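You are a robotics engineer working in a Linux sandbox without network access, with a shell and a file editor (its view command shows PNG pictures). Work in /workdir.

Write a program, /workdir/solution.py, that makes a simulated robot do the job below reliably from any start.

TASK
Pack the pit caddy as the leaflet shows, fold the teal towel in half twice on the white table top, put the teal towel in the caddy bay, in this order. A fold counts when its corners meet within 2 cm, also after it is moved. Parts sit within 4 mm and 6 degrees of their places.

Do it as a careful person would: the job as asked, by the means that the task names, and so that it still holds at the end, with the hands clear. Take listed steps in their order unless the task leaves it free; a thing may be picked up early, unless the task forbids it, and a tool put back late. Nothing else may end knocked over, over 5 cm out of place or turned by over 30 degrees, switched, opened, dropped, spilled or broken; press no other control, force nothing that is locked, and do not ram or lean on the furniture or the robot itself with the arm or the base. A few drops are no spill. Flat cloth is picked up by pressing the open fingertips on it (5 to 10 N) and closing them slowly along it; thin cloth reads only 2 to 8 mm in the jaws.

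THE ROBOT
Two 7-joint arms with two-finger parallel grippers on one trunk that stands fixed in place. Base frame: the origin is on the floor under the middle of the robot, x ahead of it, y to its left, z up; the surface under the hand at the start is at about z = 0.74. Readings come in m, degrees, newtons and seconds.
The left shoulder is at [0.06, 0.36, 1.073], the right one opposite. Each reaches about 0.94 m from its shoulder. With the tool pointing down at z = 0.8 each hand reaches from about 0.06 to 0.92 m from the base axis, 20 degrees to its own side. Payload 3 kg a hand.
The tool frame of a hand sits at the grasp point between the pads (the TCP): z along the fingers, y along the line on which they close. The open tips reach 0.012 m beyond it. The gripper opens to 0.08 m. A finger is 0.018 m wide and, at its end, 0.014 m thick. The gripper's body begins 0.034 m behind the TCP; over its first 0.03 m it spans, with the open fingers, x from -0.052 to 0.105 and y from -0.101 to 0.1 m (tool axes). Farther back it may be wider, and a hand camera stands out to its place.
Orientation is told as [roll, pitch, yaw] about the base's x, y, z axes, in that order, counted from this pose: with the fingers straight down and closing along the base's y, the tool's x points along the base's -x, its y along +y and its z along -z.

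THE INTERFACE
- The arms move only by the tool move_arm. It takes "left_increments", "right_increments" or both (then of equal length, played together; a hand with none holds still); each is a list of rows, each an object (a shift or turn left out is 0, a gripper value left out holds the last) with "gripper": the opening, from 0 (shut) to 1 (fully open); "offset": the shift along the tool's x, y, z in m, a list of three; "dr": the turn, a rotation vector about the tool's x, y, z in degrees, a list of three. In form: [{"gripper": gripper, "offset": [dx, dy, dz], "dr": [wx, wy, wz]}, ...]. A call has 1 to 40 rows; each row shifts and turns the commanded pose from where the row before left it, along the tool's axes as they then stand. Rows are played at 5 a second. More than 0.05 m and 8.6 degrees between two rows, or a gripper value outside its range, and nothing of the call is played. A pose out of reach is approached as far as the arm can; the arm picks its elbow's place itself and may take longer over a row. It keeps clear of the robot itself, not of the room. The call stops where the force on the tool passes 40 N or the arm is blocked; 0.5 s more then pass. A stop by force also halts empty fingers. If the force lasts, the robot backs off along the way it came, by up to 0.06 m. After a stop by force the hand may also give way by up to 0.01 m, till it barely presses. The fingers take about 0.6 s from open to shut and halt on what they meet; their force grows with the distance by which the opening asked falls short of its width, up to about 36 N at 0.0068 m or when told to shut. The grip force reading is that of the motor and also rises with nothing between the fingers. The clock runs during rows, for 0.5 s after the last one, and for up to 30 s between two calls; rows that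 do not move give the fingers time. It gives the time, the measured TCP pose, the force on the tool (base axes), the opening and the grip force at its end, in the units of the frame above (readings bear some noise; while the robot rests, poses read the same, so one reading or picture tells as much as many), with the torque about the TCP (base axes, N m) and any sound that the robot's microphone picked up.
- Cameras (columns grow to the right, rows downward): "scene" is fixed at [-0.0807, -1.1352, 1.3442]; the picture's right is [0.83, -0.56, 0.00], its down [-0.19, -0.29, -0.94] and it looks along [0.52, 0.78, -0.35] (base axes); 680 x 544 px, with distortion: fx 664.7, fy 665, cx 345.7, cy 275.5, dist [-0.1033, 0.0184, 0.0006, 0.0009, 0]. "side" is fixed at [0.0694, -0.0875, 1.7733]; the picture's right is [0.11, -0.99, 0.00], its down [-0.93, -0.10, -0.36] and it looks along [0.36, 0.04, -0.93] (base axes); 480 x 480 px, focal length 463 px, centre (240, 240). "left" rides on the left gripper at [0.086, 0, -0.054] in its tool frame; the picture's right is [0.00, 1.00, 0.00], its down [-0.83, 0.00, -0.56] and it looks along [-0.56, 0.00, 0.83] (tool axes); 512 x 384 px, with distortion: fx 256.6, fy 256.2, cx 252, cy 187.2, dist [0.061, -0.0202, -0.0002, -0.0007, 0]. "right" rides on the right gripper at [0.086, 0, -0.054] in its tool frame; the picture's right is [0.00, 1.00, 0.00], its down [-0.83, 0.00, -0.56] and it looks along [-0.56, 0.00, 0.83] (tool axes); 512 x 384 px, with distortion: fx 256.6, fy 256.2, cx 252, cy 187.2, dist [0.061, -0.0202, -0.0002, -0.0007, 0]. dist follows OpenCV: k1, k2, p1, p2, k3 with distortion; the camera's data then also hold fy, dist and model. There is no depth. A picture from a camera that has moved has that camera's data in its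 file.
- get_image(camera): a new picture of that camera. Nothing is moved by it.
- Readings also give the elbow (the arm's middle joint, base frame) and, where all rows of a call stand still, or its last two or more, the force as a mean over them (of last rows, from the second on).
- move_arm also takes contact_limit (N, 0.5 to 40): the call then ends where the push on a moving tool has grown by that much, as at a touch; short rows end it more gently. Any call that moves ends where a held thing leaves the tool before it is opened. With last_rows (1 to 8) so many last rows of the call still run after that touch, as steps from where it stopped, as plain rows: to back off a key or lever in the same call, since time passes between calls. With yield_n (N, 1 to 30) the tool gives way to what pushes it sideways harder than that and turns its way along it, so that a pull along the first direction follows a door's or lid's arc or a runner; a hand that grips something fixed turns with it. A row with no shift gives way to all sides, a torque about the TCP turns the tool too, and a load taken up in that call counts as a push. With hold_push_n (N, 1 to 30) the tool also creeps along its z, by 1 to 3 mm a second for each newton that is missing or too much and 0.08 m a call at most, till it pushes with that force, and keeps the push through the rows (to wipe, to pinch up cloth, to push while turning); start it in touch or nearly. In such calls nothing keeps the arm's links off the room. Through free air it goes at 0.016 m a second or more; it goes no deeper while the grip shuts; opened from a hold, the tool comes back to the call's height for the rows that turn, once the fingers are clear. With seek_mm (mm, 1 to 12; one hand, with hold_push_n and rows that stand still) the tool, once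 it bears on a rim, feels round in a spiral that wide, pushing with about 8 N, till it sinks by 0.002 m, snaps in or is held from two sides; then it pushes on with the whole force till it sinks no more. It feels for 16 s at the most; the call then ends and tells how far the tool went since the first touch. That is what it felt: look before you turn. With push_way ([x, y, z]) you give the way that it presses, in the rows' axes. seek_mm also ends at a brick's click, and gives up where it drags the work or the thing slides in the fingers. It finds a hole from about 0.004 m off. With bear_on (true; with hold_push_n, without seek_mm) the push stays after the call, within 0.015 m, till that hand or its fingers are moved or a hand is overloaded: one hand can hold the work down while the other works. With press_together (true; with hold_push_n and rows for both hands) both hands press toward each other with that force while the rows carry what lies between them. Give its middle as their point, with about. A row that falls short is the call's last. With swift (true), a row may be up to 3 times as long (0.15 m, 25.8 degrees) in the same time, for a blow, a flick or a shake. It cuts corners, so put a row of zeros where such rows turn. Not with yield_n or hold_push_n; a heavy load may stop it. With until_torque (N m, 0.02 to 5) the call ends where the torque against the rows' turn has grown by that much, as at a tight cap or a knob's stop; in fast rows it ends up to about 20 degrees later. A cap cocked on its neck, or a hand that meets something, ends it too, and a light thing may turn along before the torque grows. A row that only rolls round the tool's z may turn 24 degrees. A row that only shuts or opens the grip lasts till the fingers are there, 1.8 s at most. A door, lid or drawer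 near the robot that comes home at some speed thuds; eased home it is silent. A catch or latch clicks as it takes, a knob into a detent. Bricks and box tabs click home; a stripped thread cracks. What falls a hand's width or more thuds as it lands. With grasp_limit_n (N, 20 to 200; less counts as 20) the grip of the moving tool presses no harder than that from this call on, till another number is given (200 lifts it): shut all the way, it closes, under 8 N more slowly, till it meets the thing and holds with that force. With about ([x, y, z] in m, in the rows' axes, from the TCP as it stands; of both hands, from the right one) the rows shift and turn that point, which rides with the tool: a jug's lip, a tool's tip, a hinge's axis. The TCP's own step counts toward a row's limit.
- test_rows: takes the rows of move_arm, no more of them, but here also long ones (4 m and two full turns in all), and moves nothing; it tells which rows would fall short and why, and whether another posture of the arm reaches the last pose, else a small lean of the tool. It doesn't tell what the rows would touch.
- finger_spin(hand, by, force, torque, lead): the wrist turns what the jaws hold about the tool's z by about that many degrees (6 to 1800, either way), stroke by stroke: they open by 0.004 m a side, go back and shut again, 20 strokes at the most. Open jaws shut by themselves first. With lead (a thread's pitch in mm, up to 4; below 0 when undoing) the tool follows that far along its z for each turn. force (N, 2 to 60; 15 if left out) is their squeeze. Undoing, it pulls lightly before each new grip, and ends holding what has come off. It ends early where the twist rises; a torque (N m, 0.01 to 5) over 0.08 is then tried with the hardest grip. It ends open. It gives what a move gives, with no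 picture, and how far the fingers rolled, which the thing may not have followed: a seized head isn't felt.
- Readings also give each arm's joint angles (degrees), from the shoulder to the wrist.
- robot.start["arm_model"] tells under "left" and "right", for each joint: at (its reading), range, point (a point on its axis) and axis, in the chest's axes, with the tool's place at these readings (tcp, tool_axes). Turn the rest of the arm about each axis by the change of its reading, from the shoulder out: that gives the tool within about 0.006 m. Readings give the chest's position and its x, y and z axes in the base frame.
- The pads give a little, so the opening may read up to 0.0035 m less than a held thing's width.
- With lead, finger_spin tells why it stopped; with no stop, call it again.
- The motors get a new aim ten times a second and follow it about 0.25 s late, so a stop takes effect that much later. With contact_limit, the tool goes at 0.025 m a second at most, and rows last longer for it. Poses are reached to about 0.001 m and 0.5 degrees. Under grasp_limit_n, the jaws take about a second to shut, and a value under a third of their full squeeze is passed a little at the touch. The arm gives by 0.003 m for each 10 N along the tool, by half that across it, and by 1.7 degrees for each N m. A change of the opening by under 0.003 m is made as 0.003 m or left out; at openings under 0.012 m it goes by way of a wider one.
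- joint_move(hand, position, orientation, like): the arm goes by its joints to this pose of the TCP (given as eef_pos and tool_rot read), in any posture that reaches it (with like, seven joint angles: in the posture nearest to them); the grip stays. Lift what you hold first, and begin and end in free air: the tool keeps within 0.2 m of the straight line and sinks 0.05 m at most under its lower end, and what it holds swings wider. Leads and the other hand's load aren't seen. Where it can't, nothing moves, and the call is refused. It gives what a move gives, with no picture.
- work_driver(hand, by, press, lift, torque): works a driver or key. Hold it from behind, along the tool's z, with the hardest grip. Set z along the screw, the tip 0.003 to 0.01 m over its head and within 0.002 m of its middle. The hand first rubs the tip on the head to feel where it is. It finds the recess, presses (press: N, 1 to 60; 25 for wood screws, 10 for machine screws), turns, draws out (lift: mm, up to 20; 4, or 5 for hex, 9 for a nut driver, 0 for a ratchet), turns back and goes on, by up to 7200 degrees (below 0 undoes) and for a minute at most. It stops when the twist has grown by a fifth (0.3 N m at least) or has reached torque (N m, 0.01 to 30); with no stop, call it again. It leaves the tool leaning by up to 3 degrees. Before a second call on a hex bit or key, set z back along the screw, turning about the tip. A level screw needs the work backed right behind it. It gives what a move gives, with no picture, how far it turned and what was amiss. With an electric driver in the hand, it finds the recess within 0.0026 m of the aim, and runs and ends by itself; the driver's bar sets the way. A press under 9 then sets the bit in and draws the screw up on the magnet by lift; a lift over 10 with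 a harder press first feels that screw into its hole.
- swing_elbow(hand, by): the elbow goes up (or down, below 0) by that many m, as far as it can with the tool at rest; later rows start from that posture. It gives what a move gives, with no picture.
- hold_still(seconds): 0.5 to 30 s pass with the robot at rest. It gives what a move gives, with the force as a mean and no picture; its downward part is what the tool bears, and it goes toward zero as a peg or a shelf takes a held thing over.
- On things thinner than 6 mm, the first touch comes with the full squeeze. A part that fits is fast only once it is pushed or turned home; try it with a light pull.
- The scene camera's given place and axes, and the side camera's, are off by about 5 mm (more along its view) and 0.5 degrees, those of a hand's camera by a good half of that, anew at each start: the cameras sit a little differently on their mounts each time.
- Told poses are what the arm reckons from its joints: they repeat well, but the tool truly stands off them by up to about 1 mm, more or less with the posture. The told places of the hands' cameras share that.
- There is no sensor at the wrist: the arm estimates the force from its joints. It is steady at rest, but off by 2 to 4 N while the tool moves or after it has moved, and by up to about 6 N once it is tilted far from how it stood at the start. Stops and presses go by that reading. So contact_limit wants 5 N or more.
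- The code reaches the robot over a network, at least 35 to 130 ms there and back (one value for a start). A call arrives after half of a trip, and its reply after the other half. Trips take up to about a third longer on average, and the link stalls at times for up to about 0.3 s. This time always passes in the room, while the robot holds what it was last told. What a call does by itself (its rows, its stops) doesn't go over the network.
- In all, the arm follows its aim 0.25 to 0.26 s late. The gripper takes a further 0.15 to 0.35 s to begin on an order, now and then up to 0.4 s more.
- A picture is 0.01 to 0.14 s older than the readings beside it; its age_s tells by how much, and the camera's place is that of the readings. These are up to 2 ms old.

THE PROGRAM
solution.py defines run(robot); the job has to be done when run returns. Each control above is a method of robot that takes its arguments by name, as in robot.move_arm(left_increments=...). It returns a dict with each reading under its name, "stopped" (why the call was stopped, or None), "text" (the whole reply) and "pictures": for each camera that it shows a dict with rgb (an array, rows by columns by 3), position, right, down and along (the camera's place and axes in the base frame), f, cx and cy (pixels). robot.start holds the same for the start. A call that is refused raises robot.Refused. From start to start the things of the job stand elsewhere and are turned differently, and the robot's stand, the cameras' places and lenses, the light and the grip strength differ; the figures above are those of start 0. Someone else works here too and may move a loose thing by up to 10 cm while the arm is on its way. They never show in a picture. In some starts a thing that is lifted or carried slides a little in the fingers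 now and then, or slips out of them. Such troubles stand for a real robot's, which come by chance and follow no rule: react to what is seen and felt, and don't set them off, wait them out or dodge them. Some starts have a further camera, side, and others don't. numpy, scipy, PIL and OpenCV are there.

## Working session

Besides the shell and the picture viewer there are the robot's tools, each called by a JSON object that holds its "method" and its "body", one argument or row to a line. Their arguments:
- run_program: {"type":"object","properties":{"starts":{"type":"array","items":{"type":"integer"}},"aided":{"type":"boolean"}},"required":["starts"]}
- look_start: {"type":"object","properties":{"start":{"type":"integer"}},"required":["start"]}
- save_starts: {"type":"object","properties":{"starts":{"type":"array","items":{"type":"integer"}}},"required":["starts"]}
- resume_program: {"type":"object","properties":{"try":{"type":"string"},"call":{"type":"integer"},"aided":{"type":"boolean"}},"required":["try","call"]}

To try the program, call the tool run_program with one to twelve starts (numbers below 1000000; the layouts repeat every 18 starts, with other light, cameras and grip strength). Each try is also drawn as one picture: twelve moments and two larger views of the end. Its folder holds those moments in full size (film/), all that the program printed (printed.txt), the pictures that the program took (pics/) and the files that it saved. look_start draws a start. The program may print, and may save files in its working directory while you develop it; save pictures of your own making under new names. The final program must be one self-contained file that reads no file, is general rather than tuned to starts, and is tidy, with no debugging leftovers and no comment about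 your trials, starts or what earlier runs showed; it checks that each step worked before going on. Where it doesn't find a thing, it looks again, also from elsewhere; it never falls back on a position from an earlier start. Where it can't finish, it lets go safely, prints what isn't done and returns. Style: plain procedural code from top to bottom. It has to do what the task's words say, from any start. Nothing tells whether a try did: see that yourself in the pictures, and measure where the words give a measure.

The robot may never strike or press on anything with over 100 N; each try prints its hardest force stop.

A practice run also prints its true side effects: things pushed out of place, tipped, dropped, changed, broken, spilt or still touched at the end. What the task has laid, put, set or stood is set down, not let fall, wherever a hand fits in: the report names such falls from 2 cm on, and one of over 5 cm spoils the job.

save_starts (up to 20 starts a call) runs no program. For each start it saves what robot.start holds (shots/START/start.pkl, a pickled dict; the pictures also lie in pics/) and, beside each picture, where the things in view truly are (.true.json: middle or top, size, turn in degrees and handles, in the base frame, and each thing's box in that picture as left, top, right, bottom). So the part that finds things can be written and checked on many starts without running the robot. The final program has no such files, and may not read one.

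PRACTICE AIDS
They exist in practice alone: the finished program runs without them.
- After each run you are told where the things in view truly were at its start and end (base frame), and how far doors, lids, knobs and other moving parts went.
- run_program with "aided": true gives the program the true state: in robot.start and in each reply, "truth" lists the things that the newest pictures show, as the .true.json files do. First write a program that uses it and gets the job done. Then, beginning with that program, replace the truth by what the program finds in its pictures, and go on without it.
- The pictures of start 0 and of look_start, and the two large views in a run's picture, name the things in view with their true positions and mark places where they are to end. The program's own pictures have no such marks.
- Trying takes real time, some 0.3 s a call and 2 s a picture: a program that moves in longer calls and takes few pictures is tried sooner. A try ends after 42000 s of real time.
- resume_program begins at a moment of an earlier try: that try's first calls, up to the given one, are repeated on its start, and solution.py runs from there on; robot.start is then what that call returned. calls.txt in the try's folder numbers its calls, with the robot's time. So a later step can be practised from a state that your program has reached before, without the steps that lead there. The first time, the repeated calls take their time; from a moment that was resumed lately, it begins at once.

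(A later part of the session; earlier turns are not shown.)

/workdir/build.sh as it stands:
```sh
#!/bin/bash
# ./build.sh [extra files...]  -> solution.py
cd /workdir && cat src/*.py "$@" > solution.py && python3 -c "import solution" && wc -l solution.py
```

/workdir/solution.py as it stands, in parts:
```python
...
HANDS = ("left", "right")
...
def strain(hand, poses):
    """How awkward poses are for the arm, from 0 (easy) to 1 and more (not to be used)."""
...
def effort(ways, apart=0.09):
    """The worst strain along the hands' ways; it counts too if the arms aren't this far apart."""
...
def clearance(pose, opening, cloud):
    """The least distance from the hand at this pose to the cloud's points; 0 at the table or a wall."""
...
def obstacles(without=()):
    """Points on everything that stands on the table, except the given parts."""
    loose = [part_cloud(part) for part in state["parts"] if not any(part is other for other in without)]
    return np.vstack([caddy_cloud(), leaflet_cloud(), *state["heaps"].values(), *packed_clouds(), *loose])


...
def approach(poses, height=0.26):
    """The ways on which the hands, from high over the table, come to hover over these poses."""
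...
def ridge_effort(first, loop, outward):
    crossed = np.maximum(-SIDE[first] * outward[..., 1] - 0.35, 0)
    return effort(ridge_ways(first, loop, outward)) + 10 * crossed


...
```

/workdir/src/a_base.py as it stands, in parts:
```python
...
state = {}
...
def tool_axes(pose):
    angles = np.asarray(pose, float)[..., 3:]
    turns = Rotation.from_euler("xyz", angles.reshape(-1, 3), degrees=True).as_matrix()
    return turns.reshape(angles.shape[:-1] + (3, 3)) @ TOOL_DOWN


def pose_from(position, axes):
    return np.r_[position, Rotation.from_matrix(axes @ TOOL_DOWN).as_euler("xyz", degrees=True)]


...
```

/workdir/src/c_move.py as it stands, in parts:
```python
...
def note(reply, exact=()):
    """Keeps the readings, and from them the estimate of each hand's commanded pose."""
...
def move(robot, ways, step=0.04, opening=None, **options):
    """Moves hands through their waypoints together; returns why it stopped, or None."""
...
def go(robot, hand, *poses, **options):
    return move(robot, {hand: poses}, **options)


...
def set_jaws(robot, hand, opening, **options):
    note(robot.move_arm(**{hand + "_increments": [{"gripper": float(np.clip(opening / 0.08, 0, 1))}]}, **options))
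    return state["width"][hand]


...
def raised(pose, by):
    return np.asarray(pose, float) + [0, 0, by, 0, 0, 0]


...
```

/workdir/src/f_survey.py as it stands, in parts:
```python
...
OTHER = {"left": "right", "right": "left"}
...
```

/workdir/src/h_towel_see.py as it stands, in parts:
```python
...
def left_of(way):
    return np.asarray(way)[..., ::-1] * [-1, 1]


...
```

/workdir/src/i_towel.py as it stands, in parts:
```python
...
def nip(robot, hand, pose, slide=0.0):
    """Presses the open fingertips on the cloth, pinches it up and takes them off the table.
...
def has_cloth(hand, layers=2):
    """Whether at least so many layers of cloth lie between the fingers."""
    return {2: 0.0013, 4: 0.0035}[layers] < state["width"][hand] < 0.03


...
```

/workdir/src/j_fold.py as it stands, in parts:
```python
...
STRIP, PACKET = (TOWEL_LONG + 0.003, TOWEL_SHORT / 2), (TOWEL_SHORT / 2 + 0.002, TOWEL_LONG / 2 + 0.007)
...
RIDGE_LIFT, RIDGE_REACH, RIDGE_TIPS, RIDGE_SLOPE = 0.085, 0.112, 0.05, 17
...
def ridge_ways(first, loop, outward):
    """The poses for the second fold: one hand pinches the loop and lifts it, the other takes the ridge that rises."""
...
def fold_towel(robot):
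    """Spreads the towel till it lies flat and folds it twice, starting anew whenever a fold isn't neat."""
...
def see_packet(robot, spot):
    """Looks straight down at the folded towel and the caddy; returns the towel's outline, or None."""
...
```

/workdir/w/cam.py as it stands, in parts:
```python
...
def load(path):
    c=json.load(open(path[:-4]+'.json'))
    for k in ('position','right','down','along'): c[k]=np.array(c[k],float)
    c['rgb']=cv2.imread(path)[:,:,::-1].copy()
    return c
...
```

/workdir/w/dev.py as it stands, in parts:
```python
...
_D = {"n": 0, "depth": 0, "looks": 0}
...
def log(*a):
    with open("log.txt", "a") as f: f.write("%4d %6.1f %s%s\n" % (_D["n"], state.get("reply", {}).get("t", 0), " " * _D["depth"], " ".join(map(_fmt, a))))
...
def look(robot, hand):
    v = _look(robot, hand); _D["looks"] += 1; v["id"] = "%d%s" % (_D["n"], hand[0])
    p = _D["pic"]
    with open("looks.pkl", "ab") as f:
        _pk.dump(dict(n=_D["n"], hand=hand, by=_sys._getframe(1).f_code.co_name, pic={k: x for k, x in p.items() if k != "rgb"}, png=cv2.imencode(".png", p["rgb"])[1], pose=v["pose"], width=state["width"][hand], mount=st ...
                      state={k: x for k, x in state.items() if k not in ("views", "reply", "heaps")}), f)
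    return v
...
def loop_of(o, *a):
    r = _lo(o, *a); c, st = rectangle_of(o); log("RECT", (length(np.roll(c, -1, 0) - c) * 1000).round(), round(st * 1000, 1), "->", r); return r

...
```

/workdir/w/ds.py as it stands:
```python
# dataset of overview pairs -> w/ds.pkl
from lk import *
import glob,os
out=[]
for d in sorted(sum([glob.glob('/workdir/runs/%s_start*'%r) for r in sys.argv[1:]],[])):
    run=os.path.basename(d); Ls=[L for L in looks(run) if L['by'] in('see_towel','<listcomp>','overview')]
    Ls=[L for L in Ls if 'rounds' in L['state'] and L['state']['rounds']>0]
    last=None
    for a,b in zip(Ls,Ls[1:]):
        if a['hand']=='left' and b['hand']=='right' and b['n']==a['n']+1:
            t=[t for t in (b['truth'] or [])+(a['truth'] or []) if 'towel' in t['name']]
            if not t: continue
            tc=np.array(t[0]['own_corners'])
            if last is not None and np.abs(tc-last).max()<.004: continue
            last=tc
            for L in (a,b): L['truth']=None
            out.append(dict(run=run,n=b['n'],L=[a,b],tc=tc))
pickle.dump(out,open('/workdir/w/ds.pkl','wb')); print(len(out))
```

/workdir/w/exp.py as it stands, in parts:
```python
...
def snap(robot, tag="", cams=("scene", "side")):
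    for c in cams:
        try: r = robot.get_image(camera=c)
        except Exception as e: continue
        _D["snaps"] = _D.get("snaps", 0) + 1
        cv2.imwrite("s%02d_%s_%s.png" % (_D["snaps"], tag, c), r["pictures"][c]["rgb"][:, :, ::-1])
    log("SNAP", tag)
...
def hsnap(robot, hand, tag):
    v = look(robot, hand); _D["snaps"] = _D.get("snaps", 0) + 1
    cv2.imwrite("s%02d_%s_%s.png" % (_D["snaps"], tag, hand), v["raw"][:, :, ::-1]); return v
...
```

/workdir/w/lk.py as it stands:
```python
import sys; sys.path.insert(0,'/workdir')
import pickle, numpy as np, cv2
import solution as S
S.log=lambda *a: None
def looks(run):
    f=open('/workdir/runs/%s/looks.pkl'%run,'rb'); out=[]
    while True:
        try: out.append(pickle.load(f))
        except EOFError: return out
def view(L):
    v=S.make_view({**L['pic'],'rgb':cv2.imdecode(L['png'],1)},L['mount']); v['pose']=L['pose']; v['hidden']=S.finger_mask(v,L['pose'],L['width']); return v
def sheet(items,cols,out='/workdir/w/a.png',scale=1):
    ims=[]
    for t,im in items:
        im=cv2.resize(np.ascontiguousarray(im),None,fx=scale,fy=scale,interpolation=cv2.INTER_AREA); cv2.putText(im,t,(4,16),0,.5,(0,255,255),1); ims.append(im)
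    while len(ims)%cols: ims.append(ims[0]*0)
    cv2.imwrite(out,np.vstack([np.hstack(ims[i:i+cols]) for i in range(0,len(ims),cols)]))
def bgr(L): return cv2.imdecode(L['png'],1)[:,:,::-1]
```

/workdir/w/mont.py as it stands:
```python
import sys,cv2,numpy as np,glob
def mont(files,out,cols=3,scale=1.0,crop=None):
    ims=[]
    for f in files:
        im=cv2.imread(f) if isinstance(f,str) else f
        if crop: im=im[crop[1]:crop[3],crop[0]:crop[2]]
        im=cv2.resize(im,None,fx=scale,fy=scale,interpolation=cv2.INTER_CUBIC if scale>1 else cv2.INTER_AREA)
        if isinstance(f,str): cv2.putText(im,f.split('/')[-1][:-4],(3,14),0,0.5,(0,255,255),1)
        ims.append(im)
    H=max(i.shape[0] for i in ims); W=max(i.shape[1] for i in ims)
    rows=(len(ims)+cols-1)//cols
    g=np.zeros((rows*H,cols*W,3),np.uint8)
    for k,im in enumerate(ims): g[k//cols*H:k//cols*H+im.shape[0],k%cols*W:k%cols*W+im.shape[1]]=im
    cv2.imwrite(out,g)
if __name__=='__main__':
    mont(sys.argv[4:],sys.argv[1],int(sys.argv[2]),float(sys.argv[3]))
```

```bash
cd /workdir && python3 w/mont.py w/a.png 5 0.85 runs/055_start1/s0[678]_see.png runs/055_start1/s1[3456]_see.png runs/055_start15/s0[4579]_see.png runs/055_start15/s10_see.png; cat w/exp.py w/e1.py
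```

```text
# ---------------- experiment harness: resume from a packed state
def _packed_state(robot):
    import glob as _g
    best = None
    for f in sorted(_g.glob("/workdir/ckpt/*.pkl")):
        s = _pk.load(open(f, "rb"))
        if s["_id"] == CKPT: best = s
    state.update(best); state.update(aim={}, folds=0, way=None, rounds=0, parts=[])
    note(robot.start)
    _D["truth"] = robot.start.get("truth")
def towel_truth():
    return [t for t in (_D.get("truth") or []) if "towel" in t["name"]]
def snap(robot, tag="", cams=("scene", "side")):
    for c in cams:
        try: r = robot.get_image(camera=c)
        except Exception as e: continue
        _D["snaps"] = _D.get("snaps", 0) + 1
        cv2.imwrite("s%02d_%s_%s.png" % (_D["snaps"], tag, c), r["pictures"][c]["rgb"][:, :, ::-1])
    log("SNAP", tag)
def run(robot):
    r = _Robot(robot)
    try:
        _packed_state(r); experiment(r)
    except Exception: log(_tb.format_exc()); print(_tb.format_exc()[-600:])
    _pk.dump({k: x for k, x in state.items() if k not in ("views", "reply")}, open("state.pkl", "wb"))
def tpinch(robot, hand, xy, yaw, opening=0.04, pitch=0, push=7, n=8):
    pose = np.array([xy[0], xy[1], 0.74 + 0.012, 0, pitch, yaw], float)
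    hop(robot, {hand: raised(pose, 0.12)}, opening=opening)
    go(robot, hand, raised(pose, 0.012), step=0.03)
    rows = [{}] * 3 + [{"gripper": opening / 0.08 * (1 - (k + 1) / n)} for k in range(n)] + [{}] * 2
    r = robot.move_arm(**{hand + "_increments": rows}, hold_push_n=push, push_way=(tool_axes(pose).T @ -UP).tolist(), grasp_limit_n=200)
    note(r, exact=(hand,))
def hsnap(robot, hand, tag):
    v = look(robot, hand); _D["snaps"] = _D.get("snaps", 0) + 1
    cv2.imwrite("s%02d_%s_%s.png" % (_D["snaps"], tag, hand), v["raw"][:, :, ::-1]); return v
def own(robot, k=None):
    robot.get_image(camera="side")
    c = np.array(towel_truth()[0]["own_corners"]); return c if k is None else c[k]
def pair(x, z, y0, half, pitch=0):
    return {"left": np.r_[x, y0 + half, z, 0, pitch, -90], "right": np.r_[x, y0 - half, z, 0, pitch, 90]}
def both(robot, poses, **k):
    return move(robot, {h: [p[h] for p in poses] for h in HANDS}, **k)
def top(robot, tag="t", x=0.45, y=-0.24):
    hop(robot, {"left": np.r_[0.44, 0.3, 1.08, 0, 20, 0], "right": np.r_[x + .1, y, 1.12, 0, 34, 0]}, opening=0.08)
    hsnap(robot, "right", tag); snap(robot, tag, ("side",))
def stretch(robot, x, z, y0, h0, hmax=0.24):
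    both(robot, [pair(x, z, y0, h0)], step=0.03)
    both(robot, [pair(x, z, y0, hmax)], step=0.005, contact_limit=5)
    return (state["pose"]["left"][1] - state["pose"]["right"][1]) / 2
def edge_pinch(robot, hand, c, other, inside, along=0.018, inward=0.02, w=0.05, **k):
    e = unit((other - c)[:2]); n = np.array([-e[1], e[0]]); n *= np.sign(n @ (inside - c)[:2])
    xy = c[:2] + along * e + inward * n
    tpinch(robot, hand, xy, wrist_yaw(hand, xy, heading(e))[0], w, n=10, **k)
def home(robot):
    for h in HANDS:
        hop(robot, {h: np.r_[0.5, 0.1 if h == "left" else -0.4, 1.05, 0, 0, -30 * SIDE[h]]})
        note(robot.swing_elbow(hand=h, by=0.2))
def lean(p, deg):
    """fingers lean toward +x by deg"""
    return {h: pose_from(q[:3], turn(0, -deg) @ tool_axes(q)) for h, q in p.items()}
def pinch2(robot, hand, xy, inward, w, roll=0, push=7, n=10, pitch=0, flip=0):
    """inward: unit vector from the edge into the cloth; roll>0 lowers the outer finger"""
    yaw = wrist_yaw(hand, xy, heading(inward) - 90 + flip)[0]
    pose = np.array([xy[0], xy[1], 0.752, 0, pitch, yaw], float)
    ax = np.cross(np.r_[inward, 0], UP)
    pose = pose_from(pose[:3], Rotation.from_rotvec(ax * roll, degrees=True).as_matrix() @ tool_axes(pose)); pose[5] = yaw
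    hop(robot, {hand: raised(pose, 0.05)}, opening=w)
    go(robot, hand, raised(pose, 0.008), step=0.02)
    rows = [{}] * 4 + [{"gripper": w / 0.08 * (1 - (k + 1) / n)} for k in range(n)] + [{}] * 2
    note(robot.move_arm(**{hand + "_increments": rows}, hold_push_n=push, push_way=(tool_axes(pose).T @ -UP).tolist(), grasp_limit_n=200), exact=(hand,))
    return pose
def unjam(robot):
    go(robot, "right", state["aim"]["right"] + [0.12, -0.1, 0.1, 0, 0, 0])
    hop(robot, {"left": rest_pose("left")})
    hop(robot, {"right": np.r_[0.55, -0.35, 1.0, 0, 0, 0]}); note(robot.swing_elbow(hand="right", by=0.2))
def nip_rows(w, slide=0.0, n=10):
    return [{}] * 4 + [{"gripper": w / 0.08 * (1 - (k + 1) / n), "offset": [0, slide / n, 0]} for k in range(n)] + [{}] * 2
def nip_both(robot, poses, w=0.04, push=7):
    hop(robot, {h: raised(p, 0.10) for h, p in poses.items()}, opening=w)
    for h in poses: note(robot.swing_elbow(hand=h, by=0.2))
    move(robot, {h: [raised(p, 0.010)] for h, p in poses.items()}, step=0.03)
    for h, p in poses.items():
        note(robot.move_arm(**{h + "_increments": nip_rows(w)}, hold_push_n=push, push_way=(tool_axes(p).T @ -UP).tolist(), grasp_limit_n=200), exact=(h,))
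def report(robot, tag):
    snap(robot, tag, ("side",)); c = np.array(towel_truth()[0]["own_corners"])
    log("DIST", tag, np.array([length(c[i] - c[j]) for i, j in ((0, 1), (1, 2), (2, 3), (3, 0), (0, 2), (1, 3))]))
def press_drag(robot, spots, way, push=4, step=0.008, pitch=-15):
    across = heading(spots["left"] - spots["right"]) - 90
    poses = {h: fingertips_down(spots[h], wrist_yaw(h, spots[h], across - 90 * SIDE[h])[0], pitch) for h in spots}
    stand_back(robot)
    move(robot, approach(poses), opening=0)
    move(robot, {h: [raised(p, 0.03)] for h, p in poses.items()})
    for h in poses: trust_readings(h)
    move(robot, {h: [raised(p, 0.005)] for h, p in poses.items()})
    n = int(length(way) / step)
    rows = {h + "_increments": [{}] * 5 + [{"offset": (np.r_[way, 0] / n @ tool_axes(p)).tolist()}] * n for h, p in poses.items()}
    note(robot.move_arm(**rows, hold_push_n=push, push_way=(-UP @ tool_axes(poses["left"])).tolist()), exact=HANDS)
    move(robot, {h: [raised(state["aim"][h], 0.05)] for h in poses})
def two_nips(robot, spots, closing=None, pitch=-15):
    across = heading(spots["left"] - spots["right"]) - 90
    poses = {h: fingertips_down(spots[h], wrist_yaw(h, spots[h], across - 90 * SIDE[h])[0], pitch) for h in spots}
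    stand_back(robot)
    move(robot, approach(poses), opening=NIP_OPENING)
    return [nip(robot, h, p) for h, p in poses.items()]
def fixed_lay(robot, x, y, lead, spacing, hang, hands=HANDS, head=0.0):
    w = lay_ways(np.array([[x, y, head, lead]]), {h: -15 for h in hands}, spacing, hang)
    lead_in = abreast({h: w[h][0][0] for h in w})
    return lay_down(robot, {h: np.vstack([lead_in[h], w[h][0][1:]]) for h in w})
def quick(robot, tag):
    """side camera plan view with true corners"""
    go_up = {h: [np.r_[0.42, (0.25 if h == "left" else -0.62), 1.05, state["aim"][h][3:]]] for h in HANDS}
    stand_back(robot); move(robot, go_up)
    v = make_view(robot.get_image(camera="side")["pictures"]["side"]); c = truth_corners(); mid = c[:, :2].mean(0)
    lo, hi, res = mid - .26, mid + .26, .0012; im = plane_img(v, lo, hi, res)
    for k, p in enumerate(c): cv2.circle(im, (int((hi[1] - p[1]) / res), int((hi[0] - p[0]) / res)), 3, (255, 0, 255), 1)
    save_img(tag, im); log("TRUE", tag, c.ravel(), np.array([length(c[i] - c[j]) for i, j in ((0, 1), (1, 2), (2, 3), (3, 0), (0, 2), (1, 3))]).round(3))
    return c[:, :2]
def sweep_lay(robot, hands, way, hang, end=0.012):
    a = {h: state["aim"][h].copy() for h in hands}
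    z0 = {h: fingertips_down(a[h][:2], a[h][5], a[h][4])[2] for h in hands}
    course = [(0, hang + 0.02), (0.8 * hang, 0.72 * hang), (1.5 * hang, end + 0.01), (1.5 * hang + 0.02, end)]
    return move(robot, {h: [np.r_[a[h][:2] + way * s, z0[h] + z, a[h][3:]] for s, z in course] for h in hands}, step=0.012)
CKPT = 0
def experiment(robot):
    state.update(way=np.array([-1.0, 0.0]), folds=1, rounds=29)
    pack_towel(robot)
```

View /workdir/w/a.png

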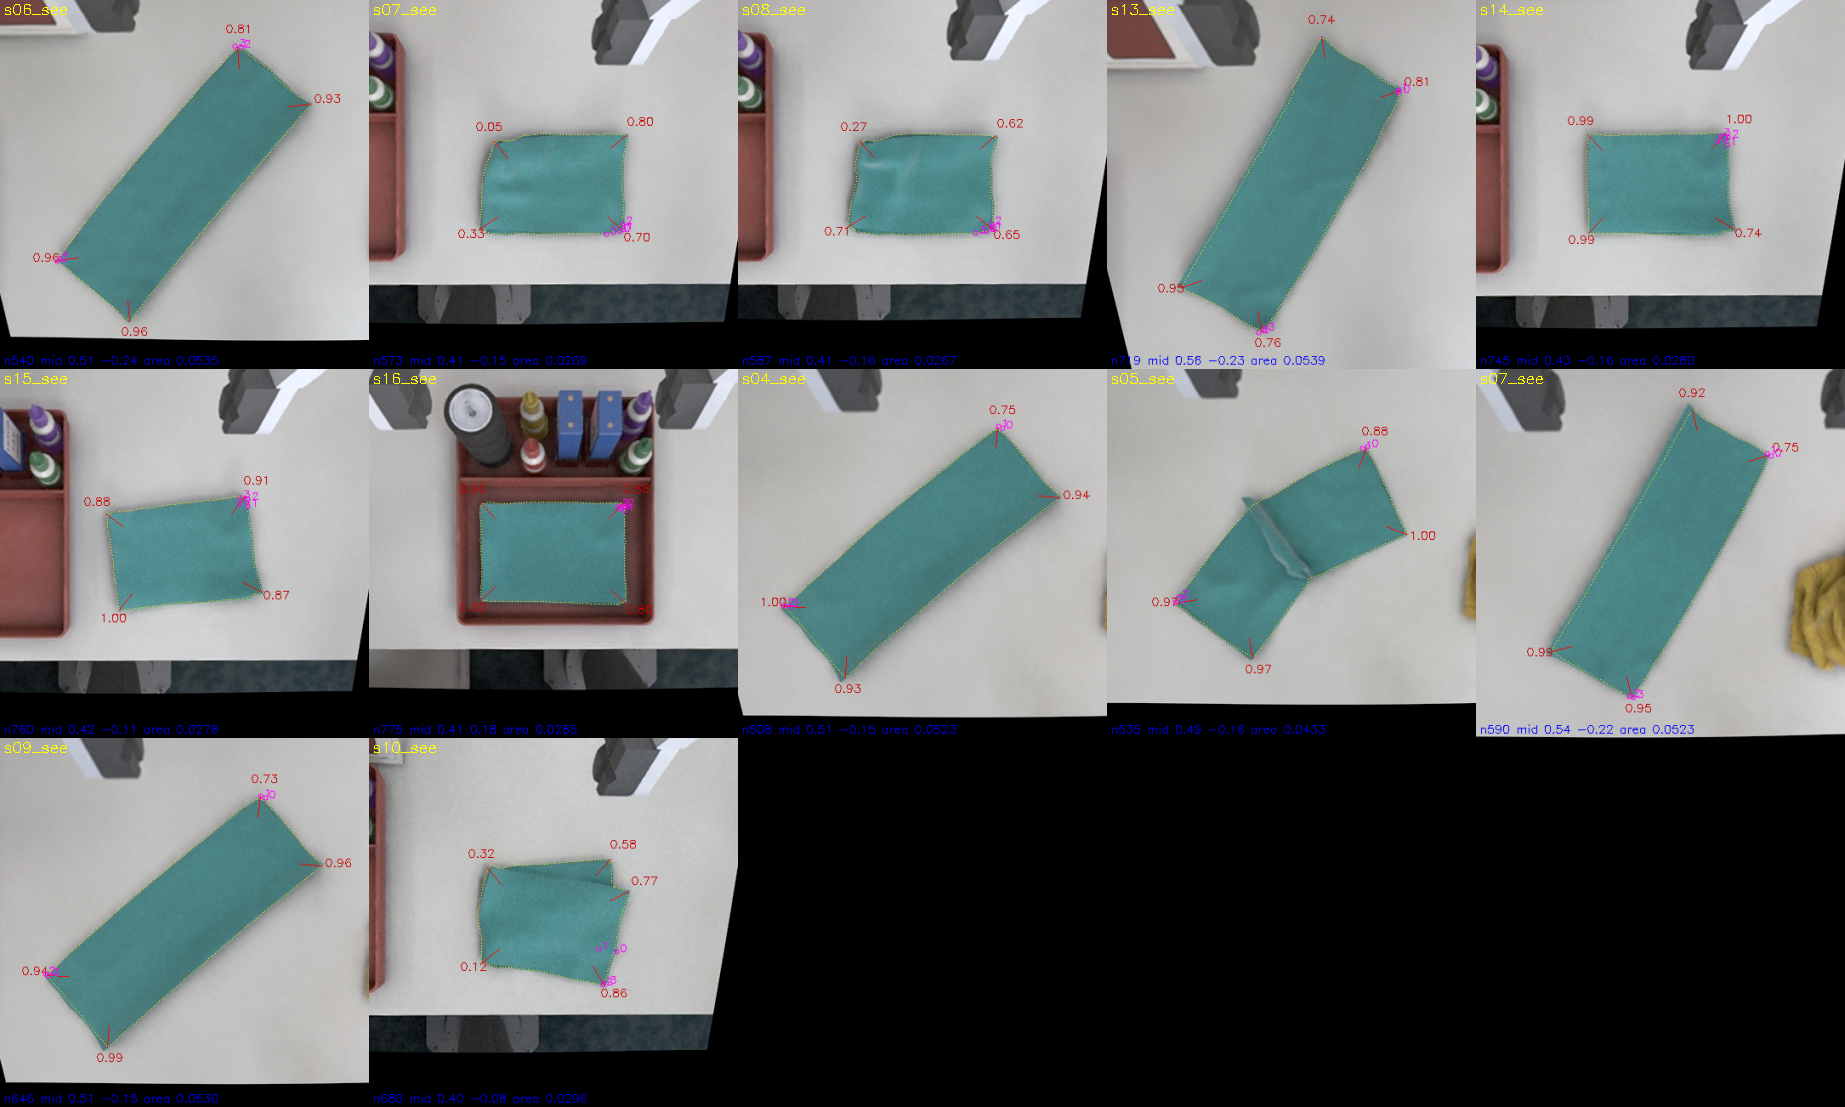

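```bash
cd /workdir && grep -h "edge_near\|take_ridge\|nip \|TRUE" runs/053_start0/log.txt | cut -c1-200 | head; cat > w/e1.py <<'E'
CKPT = 0
INSIDE = 0.009
def take_ridge(robot, first, loop, outward):
    second = OTHER[first]
    ways = ridge_ways(first, _D["seen"] + (0.005 - INSIDE) * outward, outward)
    nip(robot, first, ways[first][0]); hsnap(robot, second, "nip")
    go(robot, first, ways[first][1], step=0.01); hsnap(robot, second, "lift")
    for lower in (0.0, 0.012):
        if go(robot, second, *raised(ways[second][1:], -lower), step=0.025, opening=0.08):
            return False
        note(robot.move_arm(**{second + "_increments": [{"gripper": part} for part in (0.7, 0.45, 0.2, 0.0)]}))
        log("ridge", state["width"])
        if has_cloth(second, 4):
            pivot, pose = state["aim"][first], state["aim"][second]
            tilt = Rotation.from_rotvec(np.r_[left_of(outward), 0] * RIDGE_SLOPE, degrees=True).as_matrix()
            level = pose_from(pivot[:3] + tilt @ (pose[:3] - pivot[:3]), tilt @ tool_axes(pose))
            level[5] = pose[5]
            move(robot, {first: [raised(pivot, 0.135)], second: [raised(level, 0.135)]}, step=0.015)
            snap(robot, "hang", ("scene",))
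            state["width"][first] = max(state["width"][first], .004)
            return True
        set_jaws(robot, second, 0.08)
    return False
_en = edge_near
def edge_near(*a):
    _D["seen"] = _en(*a); return _D["seen"]
def experiment(robot):
    state.update(way=np.array([-1.0, 0.0]), folds=1, rounds=29)
    fold_towel(robot)
    spot = state["aim"]["left"][:2] / 2 + state["aim"]["right"][:2] / 2 - 0.08 * state["way"]
    loop_of(see_packet(robot, spot), state["way"], *PACKET)
E
./build.sh w/dev.py w/exp.py w/e1.py; cat w/show.sh
```

```text
   6 1060.6 TRUE [ 0.513 -0.432  0.741  0.519 -0.431  0.741  0.521 -0.038  0.742  0.518 -0.036  0.741] [0.006 0.393 0.004 0.396 0.394 0.395]
   9 1068.2  edge_near view9l [ 0.3883 -0.2338] [-1.     -0.0005] -> [ 0.3978 -0.2338] 
   9 1068.2  > take_ridge  left [ 0.3916 -0.2338] [-1.     -0.0005]
  13 1082.0   nip  left [  0.4022  -0.2338   0.7539   0.     -15.       0.0291] -> True {left:0.0038,right:0.0499} 
  17 1091.4  take_ridge -> True 
  27 1116.0 TRUE [ 0.49  -0.266  0.744  0.493 -0.259  0.743  0.5   -0.244  0.744  0.487 -0.264  0.742] [0.008 0.017 0.024 0.004 0.024 0.008]
  30 1119.2  edge_near view30l [ 0.3996 -0.0785] [-0.1658  0.9862] -> [ 0.3995 -0.078 ] 
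  34 1125.8  nip  left [  0.4059  -0.0825   0.7572  -7.     -15.       9.542 ] -> True {left:0.0038,right:0.0797} 
  42 1138.5 TRUE [ 0.481 -0.212  0.744  0.484 -0.206  0.744  0.493 -0.194  0.744  0.48  -0.213  0.743] [0.007 0.015 0.023 0.002 0.022 0.008]
  45 1141.6  edge_near view45l [ 0.4084 -0.0187] [-0.0731  0.9973] -> [ 0.4084 -0.0192] 
2323 solution.py
#!/bin/bash
# show.sh [cols] [scale] [glob]: log + montage of the newest run
d=$(ls -d /workdir/runs/* | tail -1); cd $d; echo $d; cut -c1-${W:-420} log.txt | tail -${N:-40}
python3 /workdir/w/mont.py /workdir/w/a.png ${1:-3} ${2:-0.8} ${3:-s??_*.png}
```

{"method": "resume_program", "body": {
  "try": "038_start0",
  "call": 665,
  "aided": true
}}

```text
start 0: the program ran to its end; ended at 1100 s after 25 calls; force stops 0; side effects: none; picture: runs/056_start0/film.png
truly, at the start (base frame, m): white dish wheel middle [0.401, -0.104, 0.752], turned -163.0 degrees; white dish wheel middle [0.381, -0.009, 0.752], turned -73.0 degrees; white dish wheel middle [0.522, -0.069, 0.752], turned 60.0 degrees; white dish wheel middle [0.614, -0.023, 0.752], turned -75.0 degrees; red oil bottle middle [0.305, -0.12, 0.784], turned 99.0 degrees; yellow oil bottle middle [0.663, 0.083, 0.784], turned 179.0 degrees; green oil bottle middle [0.4, -0.232, 0.784], turned -148.0 degrees; purple oil bottle middle [0.53, -0.155, 0.784], turned -168.0 degrees; short race pack middle [0.52, -0.224, 0.788], turned -136.0 degrees; short race pack middle [0.629, -0.112, 0.788], turned -123.0 degrees; teal towel middle [0.697, -0.257, 0.759], its own corners [[0.663, -0.213, 0.744], [0.61, -0.301, 0.741], [0.785, -0.3, 0.741], [0.756, -0.135, 0.741]], 24% lying open; white table top top [0.6, -0.25, 0.74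], turned -90.0 degrees; caddy bay top [0.408, 0.18, 0.744], turned -90.0 degrees; leaflet middle [0.795, 0.13, 0.873], turned -88.0 degrees; pit caddy middle [0.46, 0.18, 0.799], turned -90.0 degrees; yellow club t-shirt middle [0.475, -0.608, 0.776], its own corners (two of the hem, then the upper outer ends) [[0.396, -0.607, 0.742], [0.468, -0.597, 0.742], [0.522, -0.7, 0.741], [0.42, -0.525, 0.741]], the middle of its top edge [0.556, -0.62, 0.745], 19% lying open
truly, at the end (base frame, m): white dish wheel middle [0.554, 0.269, 0.831], turned 177.0 degrees; white dish wheel middle [0.554, 0.268, 0.756], turned -114.0 degrees; white dish wheel middle [0.553, 0.269, 0.806], turned -73.0 degrees; white dish wheel middle [0.554, 0.268, 0.781], turned 116.0 degrees; red oil bottle middle [0.528, 0.209, 0.788], turned 39.0 degrees; yellow oil bottle middle [0.58, 0.209, 0.788], turned 119.0 degrees; green oil bottle middle [0.528, 0.079, 0.788], turned -116.0 degrees; purple oil bottle middle [0.58, 0.079, 0.788], turned 163.0 degrees; short race pack middle [0.554, 0.122, 0.792], turned 90.0 degrees; short race pack middle [0.554, 0.165, 0.792], turned -90.0 degrees; teal towel middle [0.438, -0.233, 0.746], its own corners [[0.49, -0.401, 0.741], [0.493, -0.394, 0.741], [0.497, -0.073, 0.743], [0.495, -0.065, 0.741]], 42% lying open; white table top top [0.6, -0.25, 0.74], turned -90.0 degrees; caddy bay top [0.408, 0.18, 0.744], turned -90.0 degrees; yellow club t-shirt middle [0.475, -0.608, 0.776], its own corners (two of the hem, then the upper outer ends) [[0.396, -0.607, 0.742], [0.468, -0.597, 0.742], [0.522, -0.7, 0.741], [0.42, -0.525, 0.741]], the middle of its top edge [0.556, -0.62, 0.745], 19% lying open; pit caddy middle [0.46, 0.18, 0.799], turned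 -90.0 degrees
Traceback (most recent call last):
  File "solution.py", line 2193, in run
    _packed_state(r); experiment(r)
                      ~~~~~~~~~~^^^
  File "solution.py", line 2321, in experiment
    fold_towel(robot)
    ~~~~~~~~~~^^^^^^^
  File "solution.py", line 1962, in fold_towel
    raise Unfinished("the towel could not be folded neatly")
<run_path>.Unfinished: the towel could not be folded neatly
```

```bash
cd /workdir && N=60 W=230 w/show.sh 3 0.8 | grep -v "SWING\|set_jaws\|move None"
```

```text
/workdir/runs/056_start0
   6 1060.6 TRUE [ 0.513 -0.432  0.741  0.519 -0.431  0.741  0.521 -0.038  0.742  0.518 -0.036  0.741] [0.006 0.393 0.004 0.396 0.394 0.395]
   6 1060.6 RECT [391. 136. 392. 134.] 5.4 -> [[ 0.3883 -0.2338], [-1.     -0.0005]]
   6 1060.6 clean_edge -> None 
   6 1060.6 > fold_across  [ 0.3883 -0.2338] [-1.     -0.0005]
   7 1060.6  in_reach -> True 
   9 1068.2  edge_near view9l [ 0.3883 -0.2338] [-1.     -0.0005] -> [ 0.3978 -0.2338] 
  13 1082.0  nip  left [  0.4124  -0.2338   0.7539   0.     -15.       0.0291] -> True {left:0.0022,right:0.0499} 
  18 1088.5  ridge {left:0.0022,right:0.0022}
  21 1094.0  ridge {left:0.0022,right:0.0026}
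  22 1095.4  > give_up 
  25 1099.8  give_up -> None 
  25 1099.8 fold_across -> True 
  25 1099.8 Traceback (most recent call last):
  File "solution.py", line 2193, in run
    _packed_state(r); experiment(r)
                      ~~~~~~~~~~^^^
  File "solution.py", line 2321, in experiment
    fold_towel(robot)
    ~~~~~~~~~~^^^^^^^
  File "solution.py", line 1962, in fold_towel
    raise Unfinished("the towel could not be folded neatly")
<run_path>.Unfinished: the towel could not be folded neatly
```

View /workdir/w/a.png

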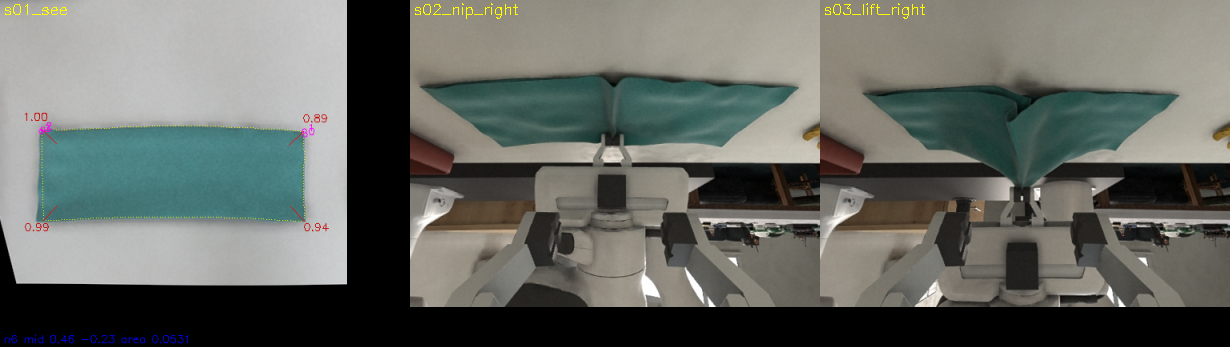

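```bash
cd /workdir; sed -i 's/^INSIDE = .*/INSIDE = -0.005/' w/e1.py && ./build.sh w/dev.py w/exp.py w/e1.py
```

```text
2323 solution.py
```

{"method": "resume_program", "body": {
  "try": "038_start0",
  "call": 665,
  "aided": true
}}

```text
start 0: the program ran to its end; ended at 1116 s after 30 calls; force stops 0; side effects: none; picture: runs/057_start0/film.png
truly, at the start (base frame, m): white dish wheel middle [0.401, -0.104, 0.752], turned -163.0 degrees; white dish wheel middle [0.381, -0.009, 0.752], turned -73.0 degrees; white dish wheel middle [0.522, -0.069, 0.752], turned 60.0 degrees; white dish wheel middle [0.614, -0.023, 0.752], turned -75.0 degrees; red oil bottle middle [0.305, -0.12, 0.784], turned 99.0 degrees; yellow oil bottle middle [0.663, 0.083, 0.784], turned 179.0 degrees; green oil bottle middle [0.4, -0.232, 0.784], turned -148.0 degrees; purple oil bottle middle [0.53, -0.155, 0.784], turned -168.0 degrees; short race pack middle [0.52, -0.224, 0.788], turned -136.0 degrees; short race pack middle [0.629, -0.112, 0.788], turned -123.0 degrees; teal towel middle [0.697, -0.257, 0.759], its own corners [[0.663, -0.213, 0.744], [0.61, -0.301, 0.741], [0.785, -0.3, 0.741], [0.756, -0.135, 0.741]], 24% lying open; white table top top [0.6, -0.25, 0.74], turned -90.0 degrees; caddy bay top [0.408, 0.18, 0.744], turned -90.0 degrees; leaflet middle [0.795, 0.13, 0.873], turned -88.0 degrees; pit caddy middle [0.46, 0.18, 0.799], turned -90.0 degrees; yellow club t-shirt middle [0.475, -0.608, 0.776], its own corners (two of the hem, then the upper outer ends) [[0.396, -0.607, 0.742], [0.468, -0.597, 0.742], [0.522, -0.7, 0.741], [0.42, -0.525, 0.741]], the middle of its top edge [0.556, -0.62, 0.745], 19% lying open
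truly, at the end (base frame, m): white dish wheel middle [0.554, 0.269, 0.831], turned 177.0 degrees; white dish wheel middle [0.554, 0.268, 0.756], turned -114.0 degrees; white dish wheel middle [0.553, 0.269, 0.806], turned -73.0 degrees; white dish wheel middle [0.554, 0.268, 0.781], turned 116.0 degrees; red oil bottle middle [0.528, 0.209, 0.788], turned 39.0 degrees; yellow oil bottle middle [0.58, 0.209, 0.788], turned 119.0 degrees; green oil bottle middle [0.528, 0.079, 0.788], turned -116.0 degrees; purple oil bottle middle [0.58, 0.079, 0.788], turned 163.0 degrees; short race pack middle [0.554, 0.122, 0.792], turned 90.0 degrees; short race pack middle [0.554, 0.165, 0.792], turned -90.0 degrees; teal towel middle [0.423, -0.172, 0.744], its own corners [[0.495, -0.262, 0.755], [0.497, -0.255, 0.76], [0.502, -0.244, 0.741], [0.494, -0.244, 0.756]], 26% lying open; white table top top [0.6, -0.25, 0.74], turned -90.0 degrees; caddy bay top [0.408, 0.18, 0.744], turned -90.0 degrees; yellow club t-shirt middle [0.475, -0.608, 0.776], its own corners (two of the hem, then the upper outer ends) [[0.396, -0.607, 0.742], [0.468, -0.597, 0.742], [0.522, -0.7, 0.741], [0.42, -0.525, 0.741]], the middle of its top edge [0.556, -0.62, 0.745], 19% lying open; pit caddy middle [0.46, 0.18, 0.799], turned -90.0 degrees; leaflet middle [0.81, 0.128, 0.873], turned -85.0 degrees
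```

```bash
cd /workdir && N=60 W=230 w/show.sh 5 0.7 | grep -v "SWING\|set_jaws\|move None"
```

```text
/workdir/runs/057_start0
   6 1060.6 TRUE [ 0.513 -0.432  0.741  0.519 -0.431  0.741  0.521 -0.038  0.742  0.518 -0.036  0.741] [0.006 0.393 0.004 0.396 0.394 0.395]
   6 1060.6 RECT [391. 136. 392. 134.] 5.4 -> [[ 0.3883 -0.2338], [-1.     -0.0005]]
   6 1060.6 clean_edge -> None 
   6 1060.6 > fold_across  [ 0.3883 -0.2338] [-1.     -0.0005]
   7 1060.6  in_reach -> True 
   9 1068.2  edge_near view9l [ 0.3883 -0.2338] [-1.     -0.0005] -> [ 0.3978 -0.2338] 
  13 1080.8  nip  left [  0.3984  -0.2338   0.7539   0.     -15.       0.0291] -> True {left:0.0042,right:0.0499} 
  18 1087.6  ridge {left:0.0042,right:0.0045}
  20 1090.6  SNAP hang
  21 1090.6   in_reach -> True 
  23 1098.9  lay_down -> True [-0.0014  1.    ] [  0.35  -0.1    0.77  -0.05 -19.87   0.11] [  0.46  -0.1    0.77  -0.02 -16.11 180.08] 
  25 1102.7 fold_across -> True 
  30 1115.3 TRUE [ 0.495 -0.262  0.755  0.497 -0.255  0.76   0.502 -0.244  0.741  0.494 -0.244  0.756] [0.009 0.023 0.017 0.018 0.024 0.012]
  30 1115.3 refit_caddy [view30l] [0.4609 0.1806 0.0789] -> [[0.4595 0.18   0.0921], 1] 
  30 1115.3 RECT [198. 138. 203. 137.] 3 -> [[ 0.4057 -0.0776], [-0.1448  0.9895]]
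```

View /workdir/w/a.png

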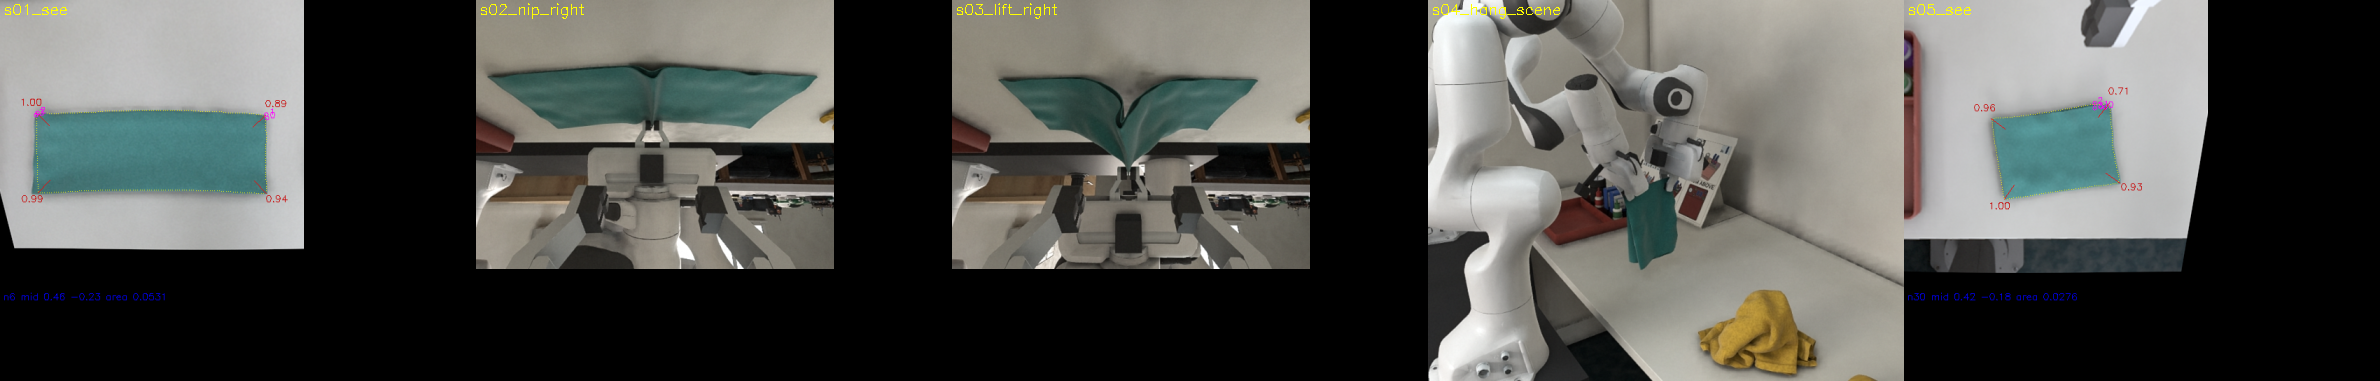

